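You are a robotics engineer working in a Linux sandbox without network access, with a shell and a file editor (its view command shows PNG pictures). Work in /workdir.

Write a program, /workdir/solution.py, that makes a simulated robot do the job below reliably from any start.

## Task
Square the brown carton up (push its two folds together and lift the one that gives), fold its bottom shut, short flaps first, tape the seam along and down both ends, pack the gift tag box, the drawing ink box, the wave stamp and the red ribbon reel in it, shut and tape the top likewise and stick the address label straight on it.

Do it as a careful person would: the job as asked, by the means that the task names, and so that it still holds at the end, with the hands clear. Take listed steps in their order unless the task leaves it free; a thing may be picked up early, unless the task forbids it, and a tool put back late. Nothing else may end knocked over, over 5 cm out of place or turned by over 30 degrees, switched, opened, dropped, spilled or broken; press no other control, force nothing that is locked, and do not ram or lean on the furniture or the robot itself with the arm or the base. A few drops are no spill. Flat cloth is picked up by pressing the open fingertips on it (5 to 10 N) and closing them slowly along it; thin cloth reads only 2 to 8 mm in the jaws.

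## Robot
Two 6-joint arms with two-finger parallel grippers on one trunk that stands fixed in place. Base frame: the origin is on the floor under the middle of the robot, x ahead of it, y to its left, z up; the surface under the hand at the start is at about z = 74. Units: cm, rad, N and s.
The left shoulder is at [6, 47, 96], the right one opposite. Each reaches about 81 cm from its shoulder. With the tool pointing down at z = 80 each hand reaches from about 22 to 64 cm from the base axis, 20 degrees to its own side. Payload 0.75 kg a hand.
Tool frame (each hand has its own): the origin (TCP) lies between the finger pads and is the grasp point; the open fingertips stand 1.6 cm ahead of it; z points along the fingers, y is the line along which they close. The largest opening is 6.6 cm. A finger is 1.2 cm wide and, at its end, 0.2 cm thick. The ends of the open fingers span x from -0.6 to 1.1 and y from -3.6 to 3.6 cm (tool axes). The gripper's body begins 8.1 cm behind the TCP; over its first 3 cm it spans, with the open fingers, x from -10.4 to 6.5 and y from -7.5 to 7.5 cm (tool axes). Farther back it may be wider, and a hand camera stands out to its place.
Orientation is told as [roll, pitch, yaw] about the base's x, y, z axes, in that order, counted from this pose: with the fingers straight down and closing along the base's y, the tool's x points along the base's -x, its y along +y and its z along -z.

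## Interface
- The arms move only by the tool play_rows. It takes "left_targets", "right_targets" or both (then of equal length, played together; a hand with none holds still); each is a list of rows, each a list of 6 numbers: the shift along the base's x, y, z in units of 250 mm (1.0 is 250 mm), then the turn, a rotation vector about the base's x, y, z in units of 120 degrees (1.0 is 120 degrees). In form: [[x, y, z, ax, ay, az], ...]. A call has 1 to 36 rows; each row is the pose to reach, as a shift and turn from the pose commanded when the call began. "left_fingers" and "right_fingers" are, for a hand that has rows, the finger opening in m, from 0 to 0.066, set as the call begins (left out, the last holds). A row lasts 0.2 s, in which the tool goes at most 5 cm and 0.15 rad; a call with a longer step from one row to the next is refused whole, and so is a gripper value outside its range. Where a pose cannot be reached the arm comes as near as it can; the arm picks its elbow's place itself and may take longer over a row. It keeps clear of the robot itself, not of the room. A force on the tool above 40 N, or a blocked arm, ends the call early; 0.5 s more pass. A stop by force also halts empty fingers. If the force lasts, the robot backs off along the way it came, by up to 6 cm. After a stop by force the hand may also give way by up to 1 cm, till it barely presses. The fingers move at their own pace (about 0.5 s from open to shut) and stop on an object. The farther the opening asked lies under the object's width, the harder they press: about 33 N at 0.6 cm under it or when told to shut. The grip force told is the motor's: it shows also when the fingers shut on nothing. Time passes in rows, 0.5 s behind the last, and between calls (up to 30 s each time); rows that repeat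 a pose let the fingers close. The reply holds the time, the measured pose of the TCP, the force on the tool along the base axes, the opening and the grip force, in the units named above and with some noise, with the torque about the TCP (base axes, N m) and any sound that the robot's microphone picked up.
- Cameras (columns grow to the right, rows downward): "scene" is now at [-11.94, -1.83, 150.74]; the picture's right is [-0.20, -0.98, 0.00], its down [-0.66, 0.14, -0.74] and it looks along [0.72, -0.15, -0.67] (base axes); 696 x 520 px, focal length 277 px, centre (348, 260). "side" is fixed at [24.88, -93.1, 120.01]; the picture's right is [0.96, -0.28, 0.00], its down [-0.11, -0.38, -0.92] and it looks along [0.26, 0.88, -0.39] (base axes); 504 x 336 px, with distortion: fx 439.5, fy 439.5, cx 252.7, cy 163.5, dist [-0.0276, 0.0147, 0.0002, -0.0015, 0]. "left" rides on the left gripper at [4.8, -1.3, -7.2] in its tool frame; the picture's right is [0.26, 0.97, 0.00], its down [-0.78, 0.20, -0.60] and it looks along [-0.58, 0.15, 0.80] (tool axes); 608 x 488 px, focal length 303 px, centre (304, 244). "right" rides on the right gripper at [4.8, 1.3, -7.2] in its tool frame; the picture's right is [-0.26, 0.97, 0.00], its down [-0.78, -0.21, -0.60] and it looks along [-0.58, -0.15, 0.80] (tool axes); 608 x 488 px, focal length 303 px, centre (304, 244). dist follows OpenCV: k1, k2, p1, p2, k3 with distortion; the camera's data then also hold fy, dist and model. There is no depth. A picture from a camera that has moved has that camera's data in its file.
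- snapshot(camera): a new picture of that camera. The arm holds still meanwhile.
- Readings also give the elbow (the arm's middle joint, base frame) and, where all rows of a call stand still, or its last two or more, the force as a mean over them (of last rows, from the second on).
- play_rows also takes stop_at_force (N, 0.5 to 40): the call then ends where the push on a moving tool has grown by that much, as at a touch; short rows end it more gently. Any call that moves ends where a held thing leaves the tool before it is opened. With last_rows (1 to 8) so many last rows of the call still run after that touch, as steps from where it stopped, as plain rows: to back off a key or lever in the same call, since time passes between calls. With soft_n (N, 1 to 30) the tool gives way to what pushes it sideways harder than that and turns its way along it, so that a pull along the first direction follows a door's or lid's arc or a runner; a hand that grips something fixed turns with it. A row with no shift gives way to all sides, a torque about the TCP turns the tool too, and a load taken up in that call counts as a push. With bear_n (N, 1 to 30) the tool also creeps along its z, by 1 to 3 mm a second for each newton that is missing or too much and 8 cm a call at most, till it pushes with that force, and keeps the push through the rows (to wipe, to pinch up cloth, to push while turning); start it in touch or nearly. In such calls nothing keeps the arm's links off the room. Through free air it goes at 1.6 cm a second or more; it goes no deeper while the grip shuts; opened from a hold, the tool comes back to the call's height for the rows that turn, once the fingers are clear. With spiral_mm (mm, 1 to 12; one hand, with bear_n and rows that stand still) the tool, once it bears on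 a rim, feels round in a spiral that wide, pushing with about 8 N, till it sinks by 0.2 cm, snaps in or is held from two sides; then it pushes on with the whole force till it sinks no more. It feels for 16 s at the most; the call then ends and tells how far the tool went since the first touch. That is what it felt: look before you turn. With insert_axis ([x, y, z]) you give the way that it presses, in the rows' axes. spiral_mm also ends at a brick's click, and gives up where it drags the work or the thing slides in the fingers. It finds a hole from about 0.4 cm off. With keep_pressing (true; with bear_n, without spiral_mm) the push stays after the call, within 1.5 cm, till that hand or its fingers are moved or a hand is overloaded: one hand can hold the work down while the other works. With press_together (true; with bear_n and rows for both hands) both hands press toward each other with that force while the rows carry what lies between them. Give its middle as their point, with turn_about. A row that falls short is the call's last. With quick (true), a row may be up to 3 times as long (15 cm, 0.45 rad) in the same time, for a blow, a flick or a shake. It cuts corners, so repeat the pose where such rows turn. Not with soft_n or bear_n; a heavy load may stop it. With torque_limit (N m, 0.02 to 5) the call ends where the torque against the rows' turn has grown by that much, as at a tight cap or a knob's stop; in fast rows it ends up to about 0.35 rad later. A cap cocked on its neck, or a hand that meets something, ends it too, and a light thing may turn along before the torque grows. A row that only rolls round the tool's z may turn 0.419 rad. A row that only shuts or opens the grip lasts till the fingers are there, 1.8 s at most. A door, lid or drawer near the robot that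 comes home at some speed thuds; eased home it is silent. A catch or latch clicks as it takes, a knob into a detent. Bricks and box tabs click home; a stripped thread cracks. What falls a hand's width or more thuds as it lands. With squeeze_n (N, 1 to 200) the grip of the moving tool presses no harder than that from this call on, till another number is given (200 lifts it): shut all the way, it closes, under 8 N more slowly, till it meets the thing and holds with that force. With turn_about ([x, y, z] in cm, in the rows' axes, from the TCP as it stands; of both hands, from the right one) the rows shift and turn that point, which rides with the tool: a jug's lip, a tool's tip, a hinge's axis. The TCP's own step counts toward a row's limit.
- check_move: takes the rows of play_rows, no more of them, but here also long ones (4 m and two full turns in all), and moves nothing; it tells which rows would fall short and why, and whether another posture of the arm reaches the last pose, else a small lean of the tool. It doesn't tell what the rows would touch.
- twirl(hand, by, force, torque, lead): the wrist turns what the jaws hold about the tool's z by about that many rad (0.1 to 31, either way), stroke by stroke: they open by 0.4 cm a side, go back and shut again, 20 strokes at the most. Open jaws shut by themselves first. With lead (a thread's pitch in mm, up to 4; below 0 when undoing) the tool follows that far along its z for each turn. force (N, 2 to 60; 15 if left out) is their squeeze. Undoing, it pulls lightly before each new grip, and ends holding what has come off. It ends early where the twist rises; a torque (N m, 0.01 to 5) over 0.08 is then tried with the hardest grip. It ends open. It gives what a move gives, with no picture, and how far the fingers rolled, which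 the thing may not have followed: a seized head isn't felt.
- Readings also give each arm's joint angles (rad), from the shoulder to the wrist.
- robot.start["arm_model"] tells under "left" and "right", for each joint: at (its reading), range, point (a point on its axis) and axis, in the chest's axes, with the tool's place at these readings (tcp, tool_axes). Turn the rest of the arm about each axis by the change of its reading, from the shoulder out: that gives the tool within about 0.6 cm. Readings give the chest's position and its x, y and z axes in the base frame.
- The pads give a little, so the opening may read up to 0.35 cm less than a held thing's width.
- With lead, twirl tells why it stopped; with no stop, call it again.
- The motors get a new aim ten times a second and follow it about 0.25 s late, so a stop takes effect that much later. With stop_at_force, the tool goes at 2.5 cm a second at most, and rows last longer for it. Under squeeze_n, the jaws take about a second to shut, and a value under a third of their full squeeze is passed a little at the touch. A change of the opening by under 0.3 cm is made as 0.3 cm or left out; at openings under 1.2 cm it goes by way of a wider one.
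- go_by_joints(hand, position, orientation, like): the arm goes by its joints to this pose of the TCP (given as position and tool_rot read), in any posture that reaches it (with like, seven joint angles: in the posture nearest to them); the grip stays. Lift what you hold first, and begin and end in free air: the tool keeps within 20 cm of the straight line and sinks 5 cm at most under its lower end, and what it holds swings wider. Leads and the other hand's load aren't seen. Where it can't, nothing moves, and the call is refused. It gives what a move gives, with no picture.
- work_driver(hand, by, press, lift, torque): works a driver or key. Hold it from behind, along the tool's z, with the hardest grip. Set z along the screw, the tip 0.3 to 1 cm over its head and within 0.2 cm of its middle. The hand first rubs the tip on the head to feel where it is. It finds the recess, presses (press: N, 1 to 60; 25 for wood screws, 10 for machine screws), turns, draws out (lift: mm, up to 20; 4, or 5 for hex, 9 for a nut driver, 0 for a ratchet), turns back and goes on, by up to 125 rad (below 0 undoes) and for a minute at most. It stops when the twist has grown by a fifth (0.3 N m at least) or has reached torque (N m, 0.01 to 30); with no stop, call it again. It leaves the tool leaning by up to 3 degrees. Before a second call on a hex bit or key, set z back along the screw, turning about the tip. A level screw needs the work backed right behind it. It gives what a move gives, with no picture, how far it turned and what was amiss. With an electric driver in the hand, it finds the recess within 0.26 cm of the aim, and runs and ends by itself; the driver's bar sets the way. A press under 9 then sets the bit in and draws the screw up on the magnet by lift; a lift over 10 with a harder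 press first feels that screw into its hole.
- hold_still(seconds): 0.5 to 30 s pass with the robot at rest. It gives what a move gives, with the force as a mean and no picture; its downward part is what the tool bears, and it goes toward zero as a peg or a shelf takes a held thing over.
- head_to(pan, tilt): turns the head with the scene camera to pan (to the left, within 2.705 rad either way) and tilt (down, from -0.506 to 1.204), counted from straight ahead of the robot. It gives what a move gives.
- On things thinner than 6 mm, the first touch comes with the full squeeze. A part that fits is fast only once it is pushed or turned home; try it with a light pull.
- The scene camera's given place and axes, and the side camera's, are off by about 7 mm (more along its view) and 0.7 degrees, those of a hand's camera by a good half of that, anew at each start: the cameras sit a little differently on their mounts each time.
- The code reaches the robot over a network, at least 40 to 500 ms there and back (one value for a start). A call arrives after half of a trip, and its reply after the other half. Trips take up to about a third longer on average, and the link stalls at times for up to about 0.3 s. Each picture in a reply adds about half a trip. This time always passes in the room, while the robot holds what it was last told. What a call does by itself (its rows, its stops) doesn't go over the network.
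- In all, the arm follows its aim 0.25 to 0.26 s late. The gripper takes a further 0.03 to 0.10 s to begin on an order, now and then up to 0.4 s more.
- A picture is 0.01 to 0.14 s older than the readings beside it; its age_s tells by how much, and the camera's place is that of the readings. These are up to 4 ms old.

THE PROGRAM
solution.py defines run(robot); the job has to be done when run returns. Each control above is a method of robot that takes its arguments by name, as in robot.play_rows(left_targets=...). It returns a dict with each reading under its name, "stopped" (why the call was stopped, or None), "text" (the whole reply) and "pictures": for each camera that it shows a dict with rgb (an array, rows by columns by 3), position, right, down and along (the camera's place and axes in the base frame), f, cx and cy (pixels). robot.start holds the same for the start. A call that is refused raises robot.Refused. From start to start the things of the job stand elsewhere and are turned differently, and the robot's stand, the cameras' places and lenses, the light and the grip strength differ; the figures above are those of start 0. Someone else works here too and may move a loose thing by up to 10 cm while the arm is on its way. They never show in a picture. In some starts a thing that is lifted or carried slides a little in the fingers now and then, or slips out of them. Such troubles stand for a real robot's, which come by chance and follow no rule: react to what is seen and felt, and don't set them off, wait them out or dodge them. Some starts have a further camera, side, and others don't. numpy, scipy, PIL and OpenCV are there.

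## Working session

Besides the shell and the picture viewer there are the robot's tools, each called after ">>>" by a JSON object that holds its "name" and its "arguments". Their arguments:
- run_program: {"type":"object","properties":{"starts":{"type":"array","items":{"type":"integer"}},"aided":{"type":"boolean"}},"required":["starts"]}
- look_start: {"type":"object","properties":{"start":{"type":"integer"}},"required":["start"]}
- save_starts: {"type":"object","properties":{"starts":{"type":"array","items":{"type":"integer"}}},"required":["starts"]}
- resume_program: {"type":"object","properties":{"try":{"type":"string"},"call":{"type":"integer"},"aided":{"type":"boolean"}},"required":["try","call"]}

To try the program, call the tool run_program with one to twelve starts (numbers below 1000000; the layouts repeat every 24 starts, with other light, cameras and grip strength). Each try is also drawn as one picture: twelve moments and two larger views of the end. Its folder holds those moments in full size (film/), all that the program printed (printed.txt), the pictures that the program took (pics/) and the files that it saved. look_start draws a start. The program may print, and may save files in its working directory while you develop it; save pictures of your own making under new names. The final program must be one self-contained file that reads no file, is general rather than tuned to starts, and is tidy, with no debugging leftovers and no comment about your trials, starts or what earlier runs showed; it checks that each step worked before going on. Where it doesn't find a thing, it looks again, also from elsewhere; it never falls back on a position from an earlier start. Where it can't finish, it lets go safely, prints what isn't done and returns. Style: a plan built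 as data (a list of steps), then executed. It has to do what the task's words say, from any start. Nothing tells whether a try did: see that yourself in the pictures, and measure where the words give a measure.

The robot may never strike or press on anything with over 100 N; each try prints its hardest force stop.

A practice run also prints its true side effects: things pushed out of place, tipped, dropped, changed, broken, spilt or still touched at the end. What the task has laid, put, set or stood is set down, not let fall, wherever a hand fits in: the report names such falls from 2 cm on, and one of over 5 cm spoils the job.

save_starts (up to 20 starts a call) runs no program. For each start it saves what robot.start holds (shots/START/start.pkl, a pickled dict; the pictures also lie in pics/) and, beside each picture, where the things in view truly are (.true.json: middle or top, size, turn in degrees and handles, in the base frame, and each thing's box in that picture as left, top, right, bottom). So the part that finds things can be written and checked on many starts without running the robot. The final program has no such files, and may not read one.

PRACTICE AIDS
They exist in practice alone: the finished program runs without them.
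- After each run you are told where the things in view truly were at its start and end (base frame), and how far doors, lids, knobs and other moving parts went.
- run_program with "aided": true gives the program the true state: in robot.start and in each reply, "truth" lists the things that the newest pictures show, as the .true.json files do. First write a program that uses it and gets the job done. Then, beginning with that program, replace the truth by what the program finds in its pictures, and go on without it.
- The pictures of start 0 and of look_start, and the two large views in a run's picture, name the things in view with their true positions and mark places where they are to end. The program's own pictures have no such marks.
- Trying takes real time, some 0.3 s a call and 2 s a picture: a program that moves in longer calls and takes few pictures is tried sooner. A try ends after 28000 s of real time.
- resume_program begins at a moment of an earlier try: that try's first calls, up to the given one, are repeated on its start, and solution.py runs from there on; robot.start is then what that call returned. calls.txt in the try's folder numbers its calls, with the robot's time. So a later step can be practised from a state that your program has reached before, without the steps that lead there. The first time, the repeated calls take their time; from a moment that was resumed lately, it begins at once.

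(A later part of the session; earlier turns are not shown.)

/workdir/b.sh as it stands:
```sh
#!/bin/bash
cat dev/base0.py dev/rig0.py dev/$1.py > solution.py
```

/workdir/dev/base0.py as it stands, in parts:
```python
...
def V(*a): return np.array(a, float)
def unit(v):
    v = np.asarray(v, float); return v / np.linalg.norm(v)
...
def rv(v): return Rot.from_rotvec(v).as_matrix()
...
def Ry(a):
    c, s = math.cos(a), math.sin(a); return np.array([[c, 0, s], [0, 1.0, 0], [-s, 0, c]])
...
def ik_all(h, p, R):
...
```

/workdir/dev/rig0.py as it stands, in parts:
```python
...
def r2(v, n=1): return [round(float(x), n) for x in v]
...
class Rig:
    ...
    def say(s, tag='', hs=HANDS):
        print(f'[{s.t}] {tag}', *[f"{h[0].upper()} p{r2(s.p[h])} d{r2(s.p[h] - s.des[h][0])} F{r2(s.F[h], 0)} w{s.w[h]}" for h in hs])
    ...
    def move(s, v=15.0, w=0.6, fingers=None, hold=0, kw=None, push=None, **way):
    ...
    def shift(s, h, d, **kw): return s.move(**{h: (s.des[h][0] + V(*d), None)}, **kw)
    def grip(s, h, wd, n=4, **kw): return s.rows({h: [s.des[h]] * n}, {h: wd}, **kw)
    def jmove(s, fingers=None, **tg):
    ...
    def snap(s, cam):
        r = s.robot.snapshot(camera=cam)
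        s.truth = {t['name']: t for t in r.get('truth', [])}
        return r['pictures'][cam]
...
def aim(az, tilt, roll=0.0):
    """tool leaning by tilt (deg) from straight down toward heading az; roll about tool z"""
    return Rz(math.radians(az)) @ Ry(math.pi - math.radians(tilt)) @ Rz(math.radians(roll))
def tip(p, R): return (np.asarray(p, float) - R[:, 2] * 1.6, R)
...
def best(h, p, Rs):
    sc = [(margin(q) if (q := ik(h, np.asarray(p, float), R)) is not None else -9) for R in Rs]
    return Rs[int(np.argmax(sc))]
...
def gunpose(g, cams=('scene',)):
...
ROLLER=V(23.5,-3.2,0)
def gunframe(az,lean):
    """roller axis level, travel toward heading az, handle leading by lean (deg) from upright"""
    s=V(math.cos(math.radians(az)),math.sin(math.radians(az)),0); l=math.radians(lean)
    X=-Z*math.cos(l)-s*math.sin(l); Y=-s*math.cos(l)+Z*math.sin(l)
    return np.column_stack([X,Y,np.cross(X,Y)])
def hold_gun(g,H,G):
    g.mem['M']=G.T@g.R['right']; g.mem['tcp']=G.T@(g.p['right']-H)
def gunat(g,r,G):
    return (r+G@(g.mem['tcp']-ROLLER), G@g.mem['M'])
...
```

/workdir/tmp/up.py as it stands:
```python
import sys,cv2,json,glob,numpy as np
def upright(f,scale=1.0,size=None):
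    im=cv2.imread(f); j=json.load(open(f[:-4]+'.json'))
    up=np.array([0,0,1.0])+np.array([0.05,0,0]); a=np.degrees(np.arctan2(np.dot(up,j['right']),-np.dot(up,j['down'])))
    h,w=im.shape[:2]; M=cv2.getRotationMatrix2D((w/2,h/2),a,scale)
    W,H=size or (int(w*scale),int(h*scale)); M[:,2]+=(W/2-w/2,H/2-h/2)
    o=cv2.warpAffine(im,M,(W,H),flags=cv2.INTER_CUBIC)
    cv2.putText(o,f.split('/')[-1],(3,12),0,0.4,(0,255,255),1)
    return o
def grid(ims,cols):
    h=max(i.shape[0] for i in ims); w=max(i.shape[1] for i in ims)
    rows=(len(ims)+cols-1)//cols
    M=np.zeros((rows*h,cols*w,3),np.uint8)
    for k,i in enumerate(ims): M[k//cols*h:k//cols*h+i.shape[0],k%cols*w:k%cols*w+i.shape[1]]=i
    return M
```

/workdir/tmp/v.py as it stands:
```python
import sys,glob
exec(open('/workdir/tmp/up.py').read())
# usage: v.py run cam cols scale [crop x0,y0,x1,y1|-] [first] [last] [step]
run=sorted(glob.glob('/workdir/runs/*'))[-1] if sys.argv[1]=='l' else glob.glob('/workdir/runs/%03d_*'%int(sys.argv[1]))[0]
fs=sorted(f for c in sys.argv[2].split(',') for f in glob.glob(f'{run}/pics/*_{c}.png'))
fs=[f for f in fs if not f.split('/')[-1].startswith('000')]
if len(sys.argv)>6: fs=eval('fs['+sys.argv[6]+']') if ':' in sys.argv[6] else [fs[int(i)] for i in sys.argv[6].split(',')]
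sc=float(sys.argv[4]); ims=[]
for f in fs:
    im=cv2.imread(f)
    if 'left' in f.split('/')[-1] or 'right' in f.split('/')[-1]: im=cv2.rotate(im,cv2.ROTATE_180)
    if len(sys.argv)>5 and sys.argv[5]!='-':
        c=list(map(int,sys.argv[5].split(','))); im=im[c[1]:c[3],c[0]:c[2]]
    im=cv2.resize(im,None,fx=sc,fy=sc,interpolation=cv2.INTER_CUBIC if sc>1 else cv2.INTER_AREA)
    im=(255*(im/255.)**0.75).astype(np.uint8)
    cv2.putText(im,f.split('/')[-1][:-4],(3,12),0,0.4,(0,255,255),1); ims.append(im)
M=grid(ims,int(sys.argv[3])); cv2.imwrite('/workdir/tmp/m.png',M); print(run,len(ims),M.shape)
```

View /workdir/tmp/m.png

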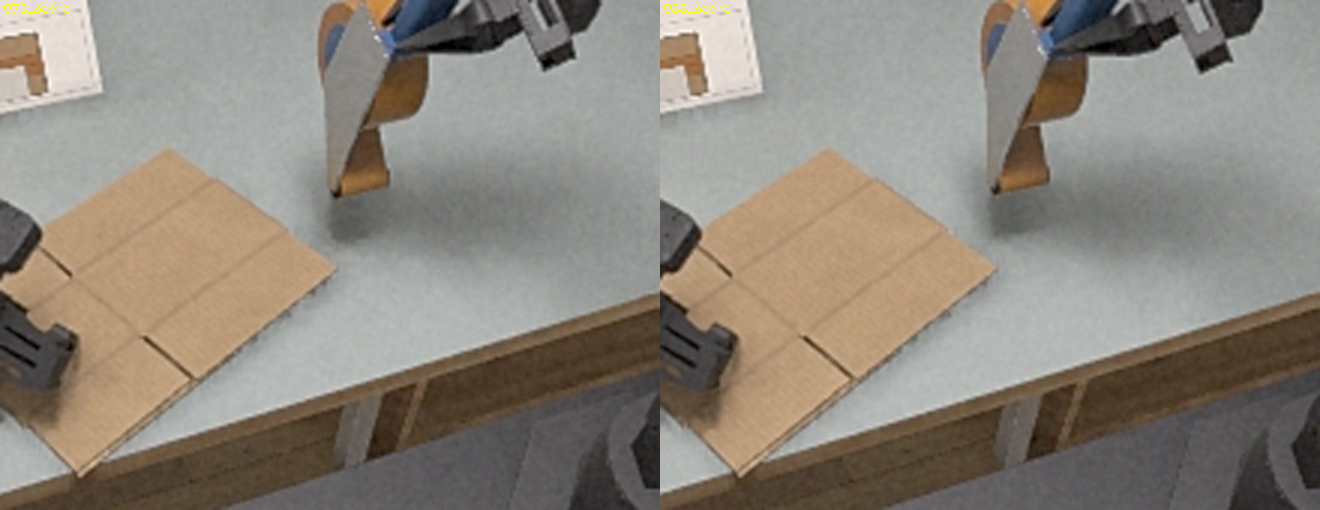

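```bash
cd /workdir; tail -n 3 runs/021_start3/calls.txt; cat > dev/e1.py <<'E'
def run(robot):
    g=Rig(robot)
    az=175; s=V(math.cos(math.radians(az)),math.sin(math.radians(az)),0)
    def away():
        g.shift('right',(0,0,4),v=5,push={'right':Z*5}); g.say('up',['right']); g.snap('side')
        g.move(right=gunat(g,V(42,-42,84),gunframe(az,10)),v=8); g.snap('scene')
    def st(tag):
        H,G=gunpose(g); print(tag,'roller',r2(H+G@ROLLER),'tilt',g.truth['blue tape gun']['tilt'],'X',r2(G[:,0],2),r2(g.F['right']))
    for r,l,f,d in ((V(51,-29,76.4),3,16,8),(V(43,-29,76.4),-42,5,5),(V(42,-24,76.4),25,8,-8)):
        G=gunframe(az,l)
        g.move(right=[gunat(g,r+Z*5,G),gunat(g,r+Z*1,G)],v=8); hold_gun(g,*gunpose(g))
        g.move(right=gunat(g,r,G),v=2,push={'right':-Z*f},hold=8); st('down')
        g.move(right=gunat(g,r+s*d,G),v=2); st('go')
        away()
E
./b.sh e1
```

```text
72 88.1 s play_rows
73 88.1 s snapshot
74 88.2 s snapshot
```

>>> {"name": "resume_program", "arguments": {"try": "021_start3", "call": 72, "aided": true}}

```text
start 3: the program ran to its end; ended at 134 s after 30 calls; force stops 0; side effects: carton left is still touched; tape gun is still touched; picture: runs/022_start3/film.png
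truly, at the start (base frame, cm): brown carton middle [44.0, -13.2, 74.2], turned -66.0 degrees; gift tag box middle [34.9, 10.6, 75.5], turned -77.0 degrees; brown carton inside top [39.9, -15.0, 81.3], turned -66.0 degrees; drawing ink box middle [36.0, 21.9, 76.7], turned 27.0 degrees; wave stamp middle [53.1, 9.3, 75.3], turned -143.0 degrees; red ribbon reel middle [55.3, 19.8, 75.2], turned -104.0 degrees; address label middle [64.1, 14.3, 81.5], turned -85.0 degrees; brown carton left bottom flap middle [35.2, -13.8, 74.8], turned to 0.0 degrees (shut 90.0, open 0.0); brown carton left wall middle [42.8, -10.5, 74.8], turned to 2.0 degrees (shut 90.0, open 0.0); brown carton front bottom flap middle [36.1, -16.7, 74.2], turned to 0.0 degrees (shut 90.0, open 0.0); brown carton left top flap middle [50.3, -7.1, 74.8], turned to 0.0 degrees (shut 90.0, open 0.0); brown carton front top flap middle [51.9, -9.7, 74.2], turned to 0.0 degrees (shut 90.0, open 0.0); brown carton back bottom flap middle [41.7, -29.5, 75.1], turned to 0.0 degrees (shut 90.0, open 0.0); brown carton back wall middle [49.6, -26.0, 75.1], turned to 178.0 degrees (shut 90.0, open 0.0); brown carton back top flap middle [57.5, -22.6, 75.1], turned to 0.0 degrees (shut 90.0, open 0.0); blue tape gun middle [54.5, -46.7, 76.9], turned 22.0 degrees
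truly, at the end (base frame, cm): brown carton middle [44.1, -13.4, 74.2], turned -66.0 degrees; gift tag box middle [34.9, 10.6, 75.5], turned -77.0 degrees; brown carton inside top [40.0, -15.2, 81.3], turned -66.0 degrees; drawing ink box middle [36.0, 21.9, 76.7], turned 27.0 degrees; wave stamp middle [53.1, 9.3, 75.3], turned -143.0 degrees; red ribbon reel middle [55.3, 19.8, 75.2], turned -104.0 degrees; address label middle [64.1, 14.3, 81.5], turned -85.0 degrees; brown carton left wall middle [42.9, -10.7, 74.8], turned to 2.0 degrees (shut 90.0, open 0.0); brown carton left top flap middle [50.4, -7.4, 74.8], turned to 0.0 degrees (shut 90.0, open 0.0); blue tape gun middle [44.6, -42.0, 99.2], turned -2.0 degrees; brown carton front top flap middle [52.0, -10.0, 74.2], turned to 0.1 degrees (shut 90.0, open 0.0); brown carton left bottom flap middle [35.3, -14.0, 74.8], turned to 0.0 degrees (shut 90.0, open 0.0); brown carton front bottom flap middle [36.2, -16.9, 74.2], turned to 0.2 degrees (shut 90.0, open 0.0); brown carton back wall middle [49.7, -26.3, 75.0], turned to 178.0 degrees (shut 90.0, open 0.0); brown carton back top flap middle [57.6, -22.8, 75.0], turned to 0.4 degrees (shut 90.0, open 0.0); brown carton back bottom flap middle [41.8, -29.7, 75.0], turned to 0.4 degrees (shut 90.0, open 0.0)
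truly, parts that move: brown carton left bottom flap turns from 90 (shut) to 0 (open) degrees: 0 at the start, 0 to 0 on the way, 0 at the end; brown carton left wall turns from 90 (shut) to 0 (open) degrees: 2 at the start, 2 to 2 on the way, 2 at the end; brown carton front bottom flap turns from 90 (shut) to 0 (open) degrees: 0 at the start, 0 to 0.2 on the way, 0.2 at the end; brown carton left top flap turns from 90 (shut) to 0 (open) degrees: 0 at the start, 0 to 0 on the way, 0 at the end; brown carton front top flap turns from 90 (shut) to 0 (open) degrees: 0 at the start, 0 to 0.1 on the way, 0.1 at the end; brown carton back bottom flap turns from 90 (shut) to 0 (open) degrees: 0 at the start, 0 to 0.5 on the way, 0.4 at the end; brown carton back wall turns from 90 (shut) to 0 (open) degrees: 178 at the start, 178 to 178 on the way, 178 at the end; brown carton back top flap turns from 90 (shut) to 0 (open) degrees: 0 at the start, 0 to 0.4 on the way, 0.4 at the end
resumed from /workdir/runs/021_start3/states.pkl 88.1
down roller [50.8, -29.0, 76.4] tilt 90 X [0.05, -0.01, -1.0] [4.9, 0.4, 21.5]
go roller [42.6, -29.6, 76.4] tilt 88 X [0.04, -0.04, -1.0] [4.5, -0.2, 16.9]
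[100.3] up R p[45.9, -27.8, 100.2] d[0.1, 0.2, -0.0] F[1.0, 1.0, -8.0] w2.18
down roller [43.0, -29.1, 76.7] tilt 90 X [-0.67, 0.06, -0.74] [-4.0, 0.3, 7.9]
go roller [38.0, -29.2, 76.7] tilt 90 X [-0.67, 0.04, -0.74] [7.5, -0.9, 6.9]
[114.6] up R p[53.5, -29.4, 92.6] d[0.0, 0.0, -0.4] F[2.0, 0.0, -7.0] w2.18
down roller [41.8, -24.2, 76.4] tilt 89 X [0.43, -0.04, -0.9] [-2.2, 0.3, 13.7]
go roller [49.9, -24.7, 76.4] tilt 89 X [0.43, -0.04, -0.9] [-4.1, -0.2, 8.6]
[130.9] up R p[45.6, -23.7, 99.7] d[0.1, -0.0, 0.0] F[2.0, 1.0, -8.0] w2.18
```

```bash
cd /workdir; python3 tmp/v.py l scene 3 2.0 290,150,510,320 1,2,3,5,6,7,9,10,11
```

```text
/workdir/runs/022_start3 9 (1020, 1320, 3)
```

View /workdir/tmp/m.png

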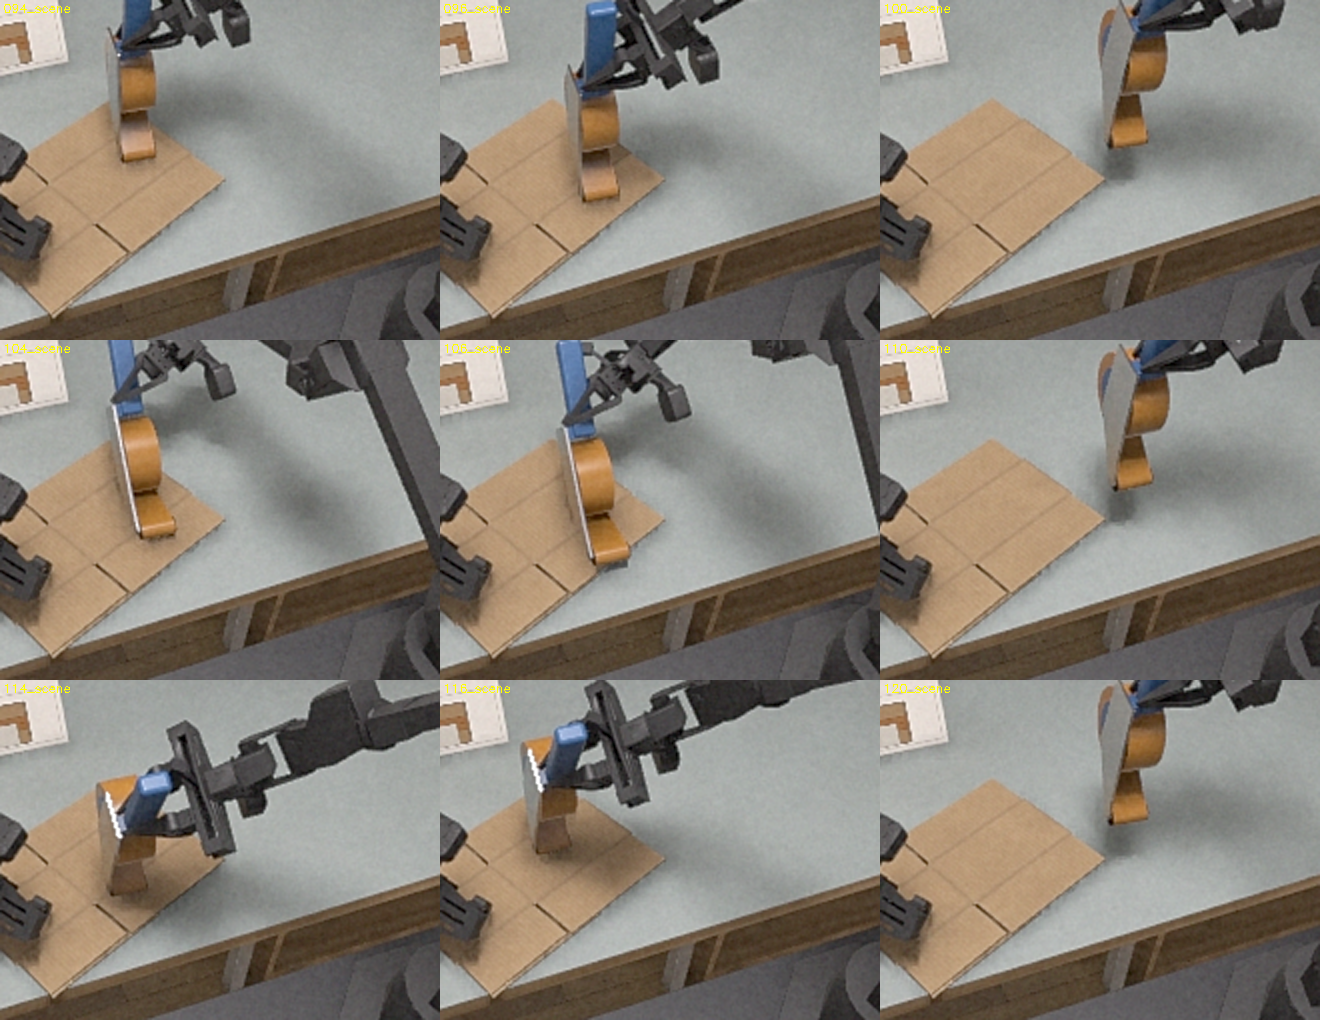

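```bash
cd /workdir; cat > tmp/lay.py <<'E'
import json,glob,math,numpy as np,cv2
S=4
def P(p): return (int(330-p[1]*S*1.0-170),int(350-p[0]*S))
ims=[]
for k in range(24):
    T={}
    for f in glob.glob(f'shots/{k}/pics/*.true.json'):
        d=json.load(open(f)); d=d if isinstance(d,list) else d['things']
        T.update({t['name']:t for t in d})
    im=np.full((260,440,3),255,np.uint8)
    for x in range(20,90,10): cv2.line(im,P((x,40)),P((x,-70)),(225,225,225))
    for y in range(-70,41,10): cv2.line(im,P((20,y)),P((90,y)),(150,150,150) if y==0 else (225,225,225))
    def rect(c,l,w,yaw,col):
        a=math.radians(yaw); u=np.array([math.cos(a),math.sin(a)]); v=np.array([-u[1],u[0]]); c=np.array(c[:2])
        cv2.polylines(im,[np.array([P(c+u*l/2*i+v*w/2*j) for i,j in ((1,1),(1,-1),(-1,-1),(-1,1))])],True,col,2)
        return u,v
    for n,t in T.items():
        if n=='brown carton':
            a=math.radians(t['yaw']); u=np.array([math.cos(a),math.sin(a)]); rect(np.array(t['centre'][:2])+7*u,34,24.2,t['yaw'],(0,100,180))
        elif 'carton' not in n and 'size' in t:
            rect(t['centre'],t['size'][0],t['size'][1],t['yaw'],{'gift':(160,160,0),'draw':(0,200,220),'wave':(90,90,90),'red':(0,0,255),'addr':(0,0,0),'blue':(255,0,0)}.get(n.split()[0][:4],(0,200,0)))
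    for r,s in ((60,47),(60,-47)): cv2.circle(im,P((6,s)),r*S,(200,170,255))
    cv2.putText(im,str(k),(5,20),0,0.7,(0,0,0),2); ims.append(im)
cv2.imwrite('tmp/m.png',np.vstack([np.hstack(ims[i:i+4]) for i in range(0,24,4)]))
E
python3 tmp/lay.py
```

```text
(no output)
```

View /workdir/tmp/m.png

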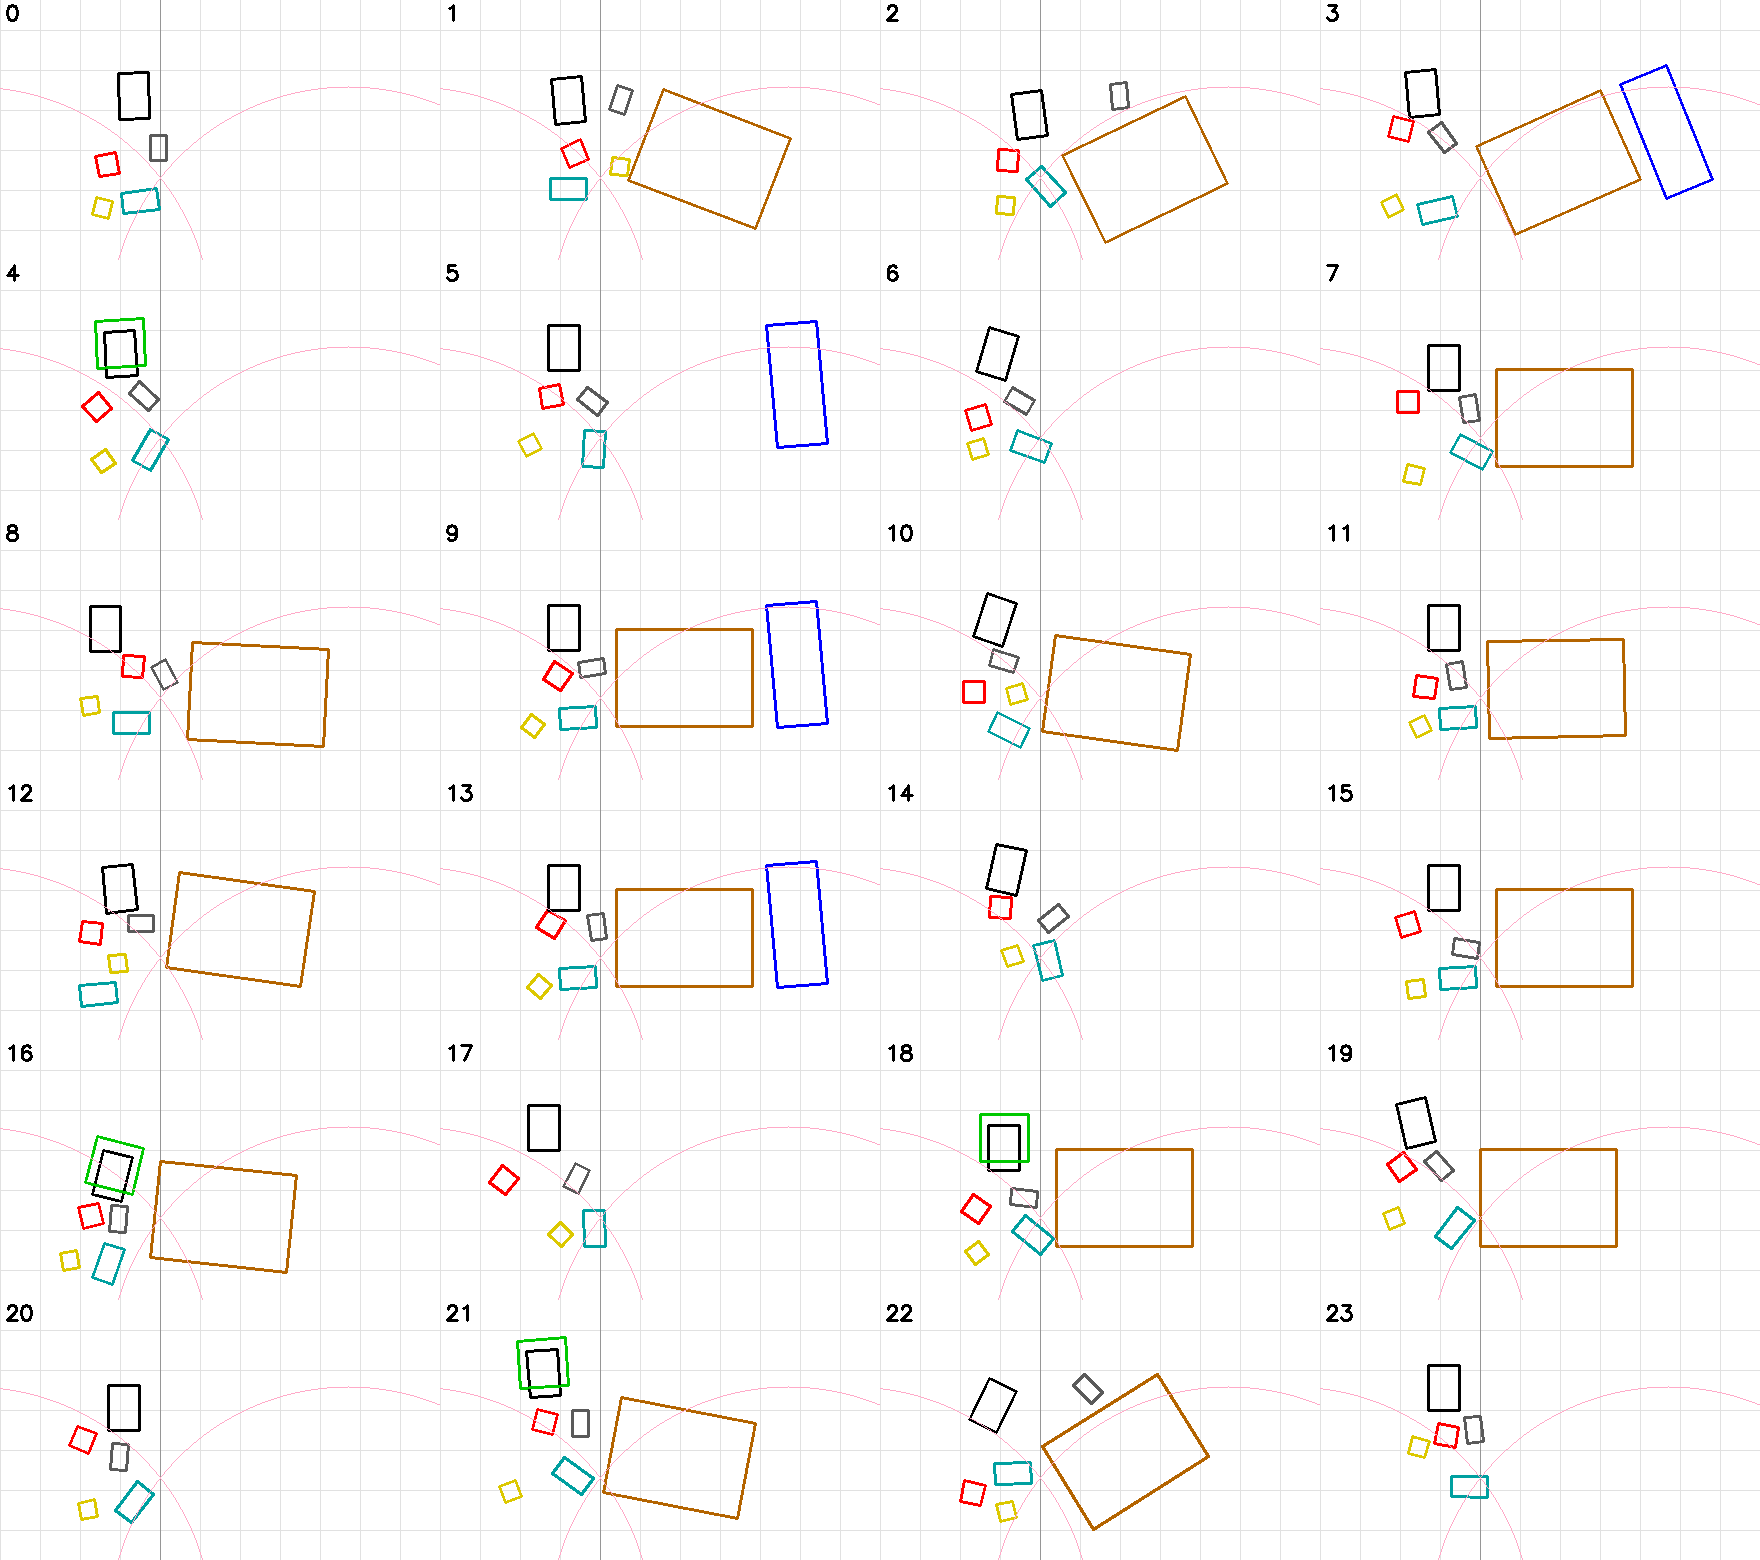

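```bash
cd /workdir; grep -n "90.1" runs/017_start3/calls.txt; cat >> dev/rig0.py <<'E'
def hd(az): return V(math.cos(math.radians(az)),math.sin(math.radians(az)),0)
def carton(g,cams=('scene',),say=None):
    """true frame: x along the length (left wall to right wall), z bottom to top, y toward the front wall"""
    from scipy.optimize import least_squares
    T={}
    for c in cams: g.snap(c); T.update(g.truth)
    T={k[13:]:v for k,v in T.items() if k.startswith('brown carton')}
    a=[T[k]['now'] for k in ('left wall','right wall') if k in T]+[180-T[k]['now'] for k in ('back wall',) if k in T]
    th=math.radians(a[0]) if a else math.pi/2
    e=V(math.cos(th),-math.sin(th),0); n=V(math.sin(th),math.cos(th),0)
    mid={'front':-7*e+V(0,.175,0),'back':7*e-V(0,.175,0),'left':V(-10,0,0)-.175*n,'right':V(10,0,0)+.175*n}
    P=[]
    for k,t in T.items():
        w=k.split()
        if k=='': P.append((mid['front'],t['centre']))
        elif k.endswith('wall'): P.append((mid[w[0]],t['centre']))
        elif k.endswith('flap'): P.append((mid[w[0]]+Z*(5.07 if w[0] in('front','back') else 4.68)*(1 if w[1]=='top' else -1),t['pivot']))
    A=np.array([p[0] for p in P]); B=np.array([p[1] for p in P],float)
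    K=Rot.align_vectors(B-B.mean(0),A-A.mean(0))[0].as_matrix(); c=B.mean(0)-K@A.mean(0)
    fl={''.join(x[0] for x in k.split()[:2]):round(t['now']) for k,t in sorted(T.items()) if k.endswith('flap')}
    if say is not None: print(f'[{g.t}]',say,'c',r2(c),'ex',r2(K[:,0],2),'ez',r2(K[:,2],2),'th',round(math.degrees(th)),str(fl).replace("'",""),'res',round(float(np.abs(A@K.T+c-B).max()),2))
    return c,K,math.degrees(th)
E
cat > dev/e1.py <<'E'
def run(robot):
    g=Rig(robot)
    c,K,th=carton(g,say='start'); u=-K[:,0]
    A=c+10*u+7*(u*math.cos(math.radians(th))-Z*math.sin(math.radians(th))); B=A-20*u
    def C(th): th=math.radians(th); return B+14*(-u*math.cos(th)+Z*math.sin(th))
    o=g.des['right'][0]-C(130)
    g.move(right=[(C(t)+o,None) for t in (138,146)],v=4,push={'right':unit(A-C(146))*4},hold=5); carton(g,say='over'); g.snap('side')
    g.move(right=[(C(t)+o+unit(C(t)-B)*d,None) for t,d in ((135,.7),(120,1.2),(105,1.5),(90,2),(80,3))],v=6,push={'right':0*Z}); c,K,th=carton(g,say='free')
    g.shift('right',Z*8)
    # pinch the upper bottom flap
    f=K[:,2]; az=math.degrees(math.atan2(f[1],f[0]))
    P=c+K@V(7*math.cos(math.radians(th)),-7.17,-9.3)
    for roll in (90,-90):
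        R=aim(az,80,roll); print(ik_all('right',P,R))
    R=best('right',P,[aim(az,80,90),aim(az,80,-90)])
    g.jmove(right=(P-f*6+Z*8,R),fingers={'right':4}); g.move(right=[(P-f*5,R),(P,R)],v=6); g.say('at'); g.snap('side')
    g.grip('right',0); g.say('pinch'); carton(g,say='pinched')
    g.shift('right',Z*5,v=5); carton(g,say='lift'); g.snap('side')
    for a in (40,80):
        Q=rv(np.cross(Z,f)*math.radians(a))
        g.move(right=(c+Z*10+Q@(P-c),Q@R),v=8); carton(g,say=f'turn {a}'); g.snap('side')
E
./b.sh e1
```

```text
90:90 90.1 s play_rows
91:91 90.1 s snapshot
```

>>> {"name": "resume_program", "arguments": {"try": "017_start3", "call": 90, "aided": true}}

```text
start 3: the program crashed; ended at 116 s after 16 calls; force stops 0; side effects: none; picture: runs/023_start3/film.png
truly, at the start (base frame, cm): brown carton middle [44.0, -13.2, 74.2], turned -66.0 degrees; gift tag box middle [34.9, 10.6, 75.5], turned -77.0 degrees; brown carton inside top [39.9, -15.0, 81.3], turned -66.0 degrees; drawing ink box middle [36.0, 21.9, 76.7], turned 27.0 degrees; wave stamp middle [53.1, 9.3, 75.3], turned -143.0 degrees; red ribbon reel middle [55.3, 19.8, 75.2], turned -104.0 degrees; address label middle [64.1, 14.3, 81.5], turned -85.0 degrees; brown carton left bottom flap middle [35.2, -13.8, 74.8], turned to 0.0 degrees (shut 90.0, open 0.0); brown carton left wall middle [42.8, -10.5, 74.8], turned to 2.0 degrees (shut 90.0, open 0.0); brown carton front bottom flap middle [36.1, -16.7, 74.2], turned to 0.0 degrees (shut 90.0, open 0.0); brown carton left top flap middle [50.3, -7.1, 74.8], turned to 0.0 degrees (shut 90.0, open 0.0); brown carton front top flap middle [51.9, -9.7, 74.2], turned to 0.0 degrees (shut 90.0, open 0.0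); brown carton back bottom flap middle [41.7, -29.5, 75.1], turned to 0.0 degrees (shut 90.0, open 0.0); brown carton back wall middle [49.6, -26.0, 75.1], turned to 178.0 degrees (shut 90.0, open 0.0); brown carton back top flap middle [57.5, -22.6, 75.1], turned to 0.0 degrees (shut 90.0, open 0.0); blue tape gun middle [54.5, -46.7, 76.9], turned 22.0 degrees
truly, at the end (base frame, cm): brown carton middle [42.6, -10.9, 74.2], turned -75.0 degrees; gift tag box middle [34.9, 10.6, 75.5], turned -77.0 degrees; drawing ink box middle [36.0, 21.9, 76.7], turned 27.0 degrees; wave stamp middle [53.1, 9.3, 75.3], turned -143.0 degrees; red ribbon reel middle [55.3, 19.8, 75.2], turned -104.0 degrees; address label middle [64.1, 14.3, 81.5], turned -85.0 degrees; brown carton left wall middle [40.0, -1.4, 81.4], turned to 87.1 degrees (shut 90.0, open 0.0); brown carton back bottom flap middle [34.5, -13.9, 88.4], turned to 1.6 degrees (shut 90.0, open 0.0); brown carton left bottom flap middle [32.1, -3.6, 81.4], turned to 0.0 degrees (shut 90.0, open 0.0); brown carton left top flap middle [48.0, 0.8, 81.4], turned to 0.0 degrees (shut 90.0, open 0.0); brown carton back wall middle [42.8, -11.6, 88.5], turned to 92.9 degrees (shut 90.0, open 0.0); brown carton back top flap middle [51.2, -9.3, 88.5], turned to 0.0 degrees (shut 90.0, open 0.0); brown carton front bottom flap middle [34.3, -13.2, 74.3], turned to 1.4 degrees (shut 90.0, open 0.0); brown carton right bottom flap middle [37.5, -23.2, 81.3], turned to 0.2 degrees (shut 90.0, open 0.0); brown carton front top flap middle [51.0, -8.6, 74.2], turned to 0.1 degrees (shut 90.0, open 0.0); brown carton right wall middle [45.4, -21.1, 81.4], turned to 87.1 degrees (shut 90.0, open 0.0)
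truly, parts that move: brown carton left bottom flap turns from 90 (shut) to 0 (open) degrees: 0 at the start, 0 to 0 on the way, 0 at the end; brown carton left wall turns from 90 (shut) to 0 (open) degrees: 2 at the start, 2 to 135 on the way, 87.1 at the end; brown carton front bottom flap turns from 90 (shut) to 0 (open) degrees: 0 at the start, 0 to 1.4 on the way, 1.4 at the end; brown carton left top flap turns from 90 (shut) to 0 (open) degrees: 0 at the start, 0 to 0 on the way, 0 at the end; brown carton front top flap turns from 90 (shut) to 0 (open) degrees: 0 at the start, 0 to 0.1 on the way, 0.1 at the end; brown carton back bottom flap turns from 90 (shut) to 0 (open) degrees: 0 at the start, 0 to 1.6 on the way, 1.6 at the end; brown carton back wall turns from 90 (shut) to 0 (open) degrees: 178 at the start, 45 to 178 on the way, 92.9 at the end; brown carton back top flap turns from 90 (shut) to 0 (open) degrees: 0 at the start, 0 to 0 on the way, 0 at the end
8, -7.9, 79.4] ex [0.41, -0.91, 0.0] ez [0.91, 0.41, 0.0] th 134 {bt: 0, fb: 0, lb: 0, lt: 0, rb: 0, rt: 0} res 0.05
[93.0] over c [42.2, -6.1, 79.3] ex [0.41, -0.91, -0.0] ez [0.91, 0.41, 0.0] th 135 {bb: 0, fb: 0, lb: 0, lt: 0, rb: 0, rt: 0} res 0.05
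[97.3] free c [42.2, -6.8, 81.3] ex [0.39, -0.91, 0.11] ez [0.92, 0.4, -0.0] th 118 {bb: 0, bt: 0, lb: 0, lt: 0, rb: 0, rt: 0} res 0.05
[array([ 1.33,  0.54,  2.16, -2.1 ,  1.15, -1.95]), array([ 1.33,  0.54,  2.16,  1.04, -1.15,  1.19])]
[array([ 1.33,  0.54,  2.16, -2.1 ,  1.15,  1.19]), array([ 1.33,  0.54,  2.16,  1.04, -1.15, -1.95])]
  ! {'right hand out of reach, approached as far as the arm can': "row 7 (row 7: the arm would meet the robot's body; short by 1.1 cm and 0.0 rad)"}
[113.2] at L p[36.1, 6.5, 88.1] d[-0.0, 0.4, 0.3] F[1.0, -0.0, -1.0] w0.0 R p[27.2, -8.8, 89.4] d[0.0, 0.0, 0.0] F[-1.0, -5.0, 9.0] w4.01
[114.6] pinch L p[36.1, 6.5, 88.1] d[-0.0, 0.4, 0.3] F[1.0, -2.0, -1.0] w0.0 R p[27.3, -8.4, 89.5] d[0.1, 0.5, 0.1] F[-1.0, -3.0, 2.0] w0.0
[114.6] pinched c [42.7, -11.2, 81.4] ex [0.26, -0.96, 0.0] ez [0.96, 0.26, 0.0] th 87 {bb: 2, bt: 0, fb: 1, lb: 0, lt: 0, rb: 0} res 0.06
[116.2] lift c [42.7, -11.2, 81.4] ex [0.26, -0.96, -0.0] ez [0.96, 0.26, 0.0] th 87 {bb: 2, bt: 0, fb: 1, ft: 0, lb: 0, lt: 0, rb: 0} res 0.06
Traceback (most recent call last):
  File "solution.py", line 311, in run
    g.move(right=(c+Z*10+Q@(P-c),Q@R),v=8); carton(g,say=f'turn {a}'); g.snap('side')
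    ~~~~~~^^^^^^^^^^^^^^^^^^^^^^^^^^^^^^^^
  File "solution.py", line 177, in move
    return s.rows(P, fingers, push, **(kw or {}))
           ~~~~~~^^^^^^^^^^^^^^^^^^^^^^^^^^^^^^^^
  File "solution.py", line 131, in rows
    C = {h: s.aim_for(h, L + [L[-1]] * (n - len(L)), s.push[h], V(*(push or {}).get(h, s.push[h]))) for h, L in P.items()}
            ~~~~~~~~~^^^^^^^^^^^^^^^^^^^^^^^^^^^^^^^^^^^^^^^^^^^^^^^^^^^^^^^^^^^^^^^^^^^^^^^^^^^^^^
  File "solution.py", line 123, in aim_for
    if q is None or margin(q) < 0 and margin(q) < margin(q0) - 1e-6: raise RuntimeError(f'unreachable {h} {r2(p)} {q}')
                                                                     ^^^^^^^^^^^^^^^^^^^^^^^^^^^^^^^^^^^^^^^^^^^^^^^^^^
RuntimeError: unreachable right [34.4, -5.7, 99.7] [ 1.2   0.15  1.87 -1.1   0.69  3.1 ]
```

```bash
cd /workdir; python3 tmp/v.py l side 3 1.3 140,20,480,250
```

```text
/workdir/runs/023_start3 3 (299, 1326, 3)
```

View /workdir/tmp/m.png

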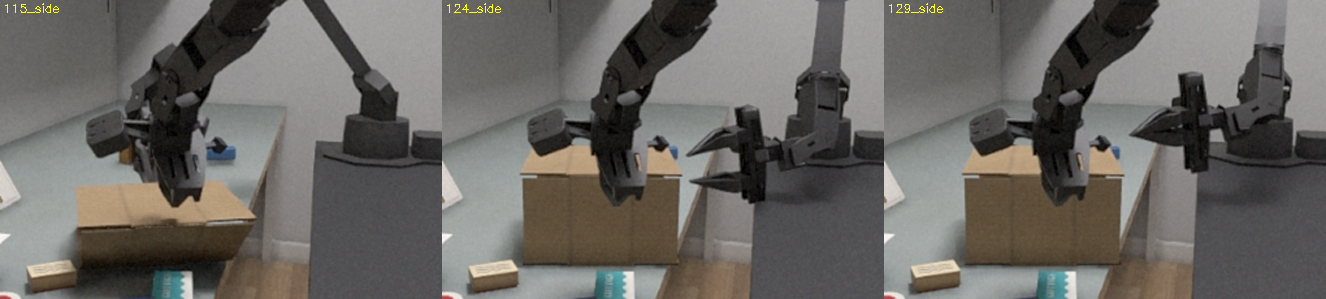

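```bash
cd /workdir; tail -n 2 runs/023_start3/calls.txt; cat >> dev/rig0.py <<'E'
def rd(a): return math.radians(a)
def azof(v): return math.degrees(math.atan2(v[1],v[0]))
def turn(g,c,u,half,ang,z1,g0=30,g1=-15,zt=90.5,f=6,lh=0,roll=0,to=None):
    """u: level unit vector from right hand to left hand; turn by ang about u"""
    az=azof(u); Rp=aim(az,90,roll); sg=1 if roll==0 else -1
    def RR(a,gam): return rv(u*rd(a))@Rp@Ry(rd(gam)*sg)
    RL=aim(az+180+lh,58,0)
    g.jmove(right=tip(c-u*(half+4)+Z*10,RR(0,g0)),left=tip(c+u*(half+4)+Z*10,RL),fingers={'left':0,'right':6})
    g.move(right=[tip(c-u*(half+3),RR(0,g0)),tip(c-u*(half+.3),RR(0,g0))],left=[tip(c+u*(half+3),RL),tip(c+u*(half+.3),RL)],v=7)
    g.move(right=g.des['right'],left=g.des['left'],push={'right':u*f,'left':-u*f},hold=5); carton(g,say='squeezed'); g.say(); g.snap('side')
    def both(cs,As,gs,**kw): g.move(right=[tip(x-u*(half+.3),RR(a,gm)) for x,a,gm in zip(cs,As,gs)],left=[tip(x+u*(half+.3),RL) for x in cs],**kw)
    top=V(c[0],c[1],zt); both([top],[0],[g0],v=6); carton(g,say='lifted')
    n=int(abs(ang)//15); As=[ang*(i+1)/n for i in range(n)]; gs=[g0+(g1-g0)*(i+1)/n for i in range(n)]
    both([top]*(n//2),As[:n//2],gs[:n//2]); carton(g,say='half'); g.snap('side')
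    both([top]*(n-n//2),As[n//2:],gs[n//2:]); carton(g,say='turned'); g.snap('side')
    e=V(c[0],c[1],z1-.2); both([e],[ang],[g1],v=4); carton(g,say='down'); g.say()
    g.move(right=g.des['right'],left=g.des['left'],push={'right':0*Z,'left':0*Z},hold=2)
    g.move(right=tip(e-u*(half+4),RR(ang,g1)),left=tip(e+u*(half+4),RL),v=6)
    g.move(right=tip(e-u*(half+6)+Z*16,RR(ang,g1)),left=tip(e+u*(half+6)+Z*16,RL))
E
cat > dev/e1.py <<'E'
def run(robot):
    g=Rig(robot)
    g.move(right=(g.p['right']+Z*10,None),left=(g.p['left']+V(0,5,10),None))
    c,K,th=carton(g,say='start')
    turn(g,c,-K[:,0],10.35,90,86.1)
    carton(g,say='end'); g.snap('side')
E
./b.sh e1
```

```text
105 116.3 s snapshot
106 116.4 s snapshot
```

>>> {"name": "resume_program", "arguments": {"try": "023_start3", "call": 104, "aided": true}}

```text
start 3: the program crashed; ended at 126 s after 12 calls; force stops 0; side effects: none; picture: runs/024_start3/film.png
truly, at the start (base frame, cm): brown carton middle [44.0, -13.2, 74.2], turned -66.0 degrees; gift tag box middle [34.9, 10.6, 75.5], turned -77.0 degrees; brown carton inside top [39.9, -15.0, 81.3], turned -66.0 degrees; drawing ink box middle [36.0, 21.9, 76.7], turned 27.0 degrees; wave stamp middle [53.1, 9.3, 75.3], turned -143.0 degrees; red ribbon reel middle [55.3, 19.8, 75.2], turned -104.0 degrees; address label middle [64.1, 14.3, 81.5], turned -85.0 degrees; brown carton left bottom flap middle [35.2, -13.8, 74.8], turned to 0.0 degrees (shut 90.0, open 0.0); brown carton left wall middle [42.8, -10.5, 74.8], turned to 2.0 degrees (shut 90.0, open 0.0); brown carton front bottom flap middle [36.1, -16.7, 74.2], turned to 0.0 degrees (shut 90.0, open 0.0); brown carton left top flap middle [50.3, -7.1, 74.8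], turned to 0.0 degrees (shut 90.0, open 0.0); brown carton front top flap middle [51.9, -9.7, 74.2], turned to 0.0 degrees (shut 90.0, open 0.0); brown carton back bottom flap middle [41.7, -29.5, 75.1], turned to 0.0 degrees (shut 90.0, open 0.0); brown carton back wall middle [49.6, -26.0, 75.1], turned to 178.0 degrees (shut 90.0, open 0.0); brown carton back top flap middle [57.5, -22.6, 75.1], turned to 0.0 degrees (shut 90.0, open 0.0); blue tape gun middle [54.5, -46.7, 76.9], turned 22.0 degrees
truly, at the end (base frame, cm): brown carton middle [42.6, -10.9, 74.2], turned -75.0 degrees; gift tag box middle [34.9, 10.6, 75.5], turned -77.0 degrees; drawing ink box middle [36.0, 21.9, 76.7], turned 27.0 degrees; wave stamp middle [53.1, 9.3, 75.3], turned -143.0 degrees; red ribbon reel middle [55.3, 19.8, 75.2], turned -104.0 degrees; address label middle [64.1, 14.3, 81.5], turned -85.0 degrees; brown carton back wall middle [42.8, -11.6, 88.5], turned to 92.9 degrees (shut 90.0, open 0.0); brown carton left wall middle [40.0, -1.4, 81.4], turned to 87.1 degrees (shut 90.0, open 0.0); brown carton back bottom flap middle [34.5, -13.9, 88.4], turned to 1.6 degrees (shut 90.0, open 0.0); brown carton left bottom flap middle [32.1, -3.6, 81.4], turned to 0.0 degrees (shut 90.0, open 0.0); brown carton back top flap middle [51.2, -9.3, 88.5], turned to 0.0 degrees (shut 90.0, open 0.0); brown carton left top flap middle [48.0, 0.8, 81.4], turned to 0.0 degrees (shut 90.0, open 0.0); brown carton front bottom flap middle [34.3, -13.2, 74.3], turned to 1.4 degrees (shut 90.0, open 0.0); brown carton right bottom flap middle [37.5, -23.2, 81.3], turned to 0.2 degrees (shut 90.0, open 0.0); brown carton front top flap middle [51.0, -8.6, 74.2], turned to 0.1 degrees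 (shut 90.0, open 0.0); brown carton right top flap middle [53.4, -18.9, 81.3], turned to -0.0 degrees (shut 90.0, open 0.0)
truly, parts that move: brown carton left bottom flap turns from 90 (shut) to 0 (open) degrees: 0 at the start, 0 to 0 on the way, 0 at the end; brown carton left wall turns from 90 (shut) to 0 (open) degrees: 2 at the start, 2 to 135 on the way, 87.1 at the end; brown carton front bottom flap turns from 90 (shut) to 0 (open) degrees: 0 at the start, 0 to 1.4 on the way, 1.4 at the end; brown carton left top flap turns from 90 (shut) to 0 (open) degrees: 0 at the start, 0 to 0 on the way, 0 at the end; brown carton front top flap turns from 90 (shut) to 0 (open) degrees: 0 at the start, 0 to 0.1 on the way, 0.1 at the end; brown carton back bottom flap turns from 90 (shut) to 0 (open) degrees: 0 at the start, 0 to 1.6 on the way, 1.6 at the end; brown carton back wall turns from 90 (shut) to 0 (open) degrees: 178 at the start, 45 to 178 on the way, 92.9 at the end; brown carton back top flap turns from 90 (shut) to 0 (open) degrees: 0 at the start, 0 to 0 on the way, 0 at the end
] ex [0.26, -0.96, 0.0] ez [0.96, 0.26, 0.0] th 87 {bb: 2, bt: 0, fb: 1, ft: 0, lb: 0, lt: 0, rb: 0} res 0.06
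[124.0]  L p[36.9, 3.4, 93.0] d[-2.6, 3.0, 10.8] F[-1.0, 2.0, 1.0] w0.0 R p[39.5, -3.9, 95.3] d[-1.2, 1.1, 0.2] F[1.0, -0.0, -0.0] w6.0
  ! {'right hand out of reach, approached as far as the arm can': "row 1 (row 1: the arm can't take that pose from this posture; short by 1.2 cm and 0.087 rad)"}
[124.9] lifted c [42.7, -11.3, 81.4] ex [0.26, -0.96, 0.0] ez [0.96, 0.26, 0.0] th 87 {bb: 2, bt: 0, fb: 1, ft: 0, lb: 0, lt: 0, rb: 0} res 0.06
  ! {'right hand out of reach, approached as far as the arm can': "row 1 (row 1: the arm can't take that pose from this posture; short by 1.3 cm and 0.105 rad)"}
[125.9] half c [42.7, -11.3, 81.4] ex [0.26, -0.96, 0.0] ez [0.96, 0.26, 0.0] th 87 {bb: 2, bt: 0, fb: 1, ft: 0, lb: 0, lt: 0, rb: 0} res 0.06
Traceback (most recent call last):
  File "solution.py", line 314, in run
    turn(g,c,-K[:,0],10.35,90,86.1)
    ~~~~^^^^^^^^^^^^^^^^^^^^^^^^^^^
  File "solution.py", line 305, in turn
    both([top]*(n-n//2),As[n//2:],gs[n//2:]); carton(g,say='turned'); g.snap('side')
    ~~~~^^^^^^^^^^^^^^^^^^^^^^^^^^^^^^^^^^^^
  File "solution.py", line 301, in both
    def both(cs,As,gs,**kw): g.move(right=[tip(x-u*(half+.3),RR(a,gm)) for x,a,gm in zip(cs,As,gs)],left=[tip(x+u*(half+.3),RL) for x in cs],**kw)
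                             ~~~~~~^^^^^^^^^^^^^^^^^^^^^^^^^^^^^^^^^^^^^^^^^^^^^^^^^^^^^^^^^^^^^^^^^^^^^^^^^^^^^^^^^^^^^^^^^^^^^^^^^^^^^^^^^^^^^^^
  File "solution.py", line 177, in move
    return s.rows(P, fingers, push, **(kw or {}))
           ~~~~~~^^^^^^^^^^^^^^^^^^^^^^^^^^^^^^^^
  File "solution.py", line 131, in rows
    C = {h: s.aim_for(h, L + [L[-1]] * (n - len(L)), s.push[h], V(*(push or {}).get(h, s.push[h]))) for h, L in P.items()}
            ~~~~~~~~~^^^^^^^^^^^^^^^^^^^^^^^^^^^^^^^^^^^^^^^^^^^^^^^^^^^^^^^^^^^^^^^^^^^^^^^^^^^^^^
  File "solution.py", line 123, in aim_for
    if q is None or margin(q) < 0 and margin(q) < margin(q0) - 1e-6: raise RuntimeError(f'unreachable {h} {r2(p)} {q}')
                                                                     ^^^^^^^^^^^^^^^^^^^^^^^^^^^^^^^^^^^^^^^^^^^^^^^^^^
RuntimeError: unreachable right [40.2, -6.3, 94.8] [ 0.86  0.25  2.08 -0.13 -0.35 -3.09]
```

```bash
cd /workdir; python3 tmp/v.py l scene 4 1.4 230,110,470,330
```

```text
/workdir/runs/024_start3 4 (308, 1344, 3)
```

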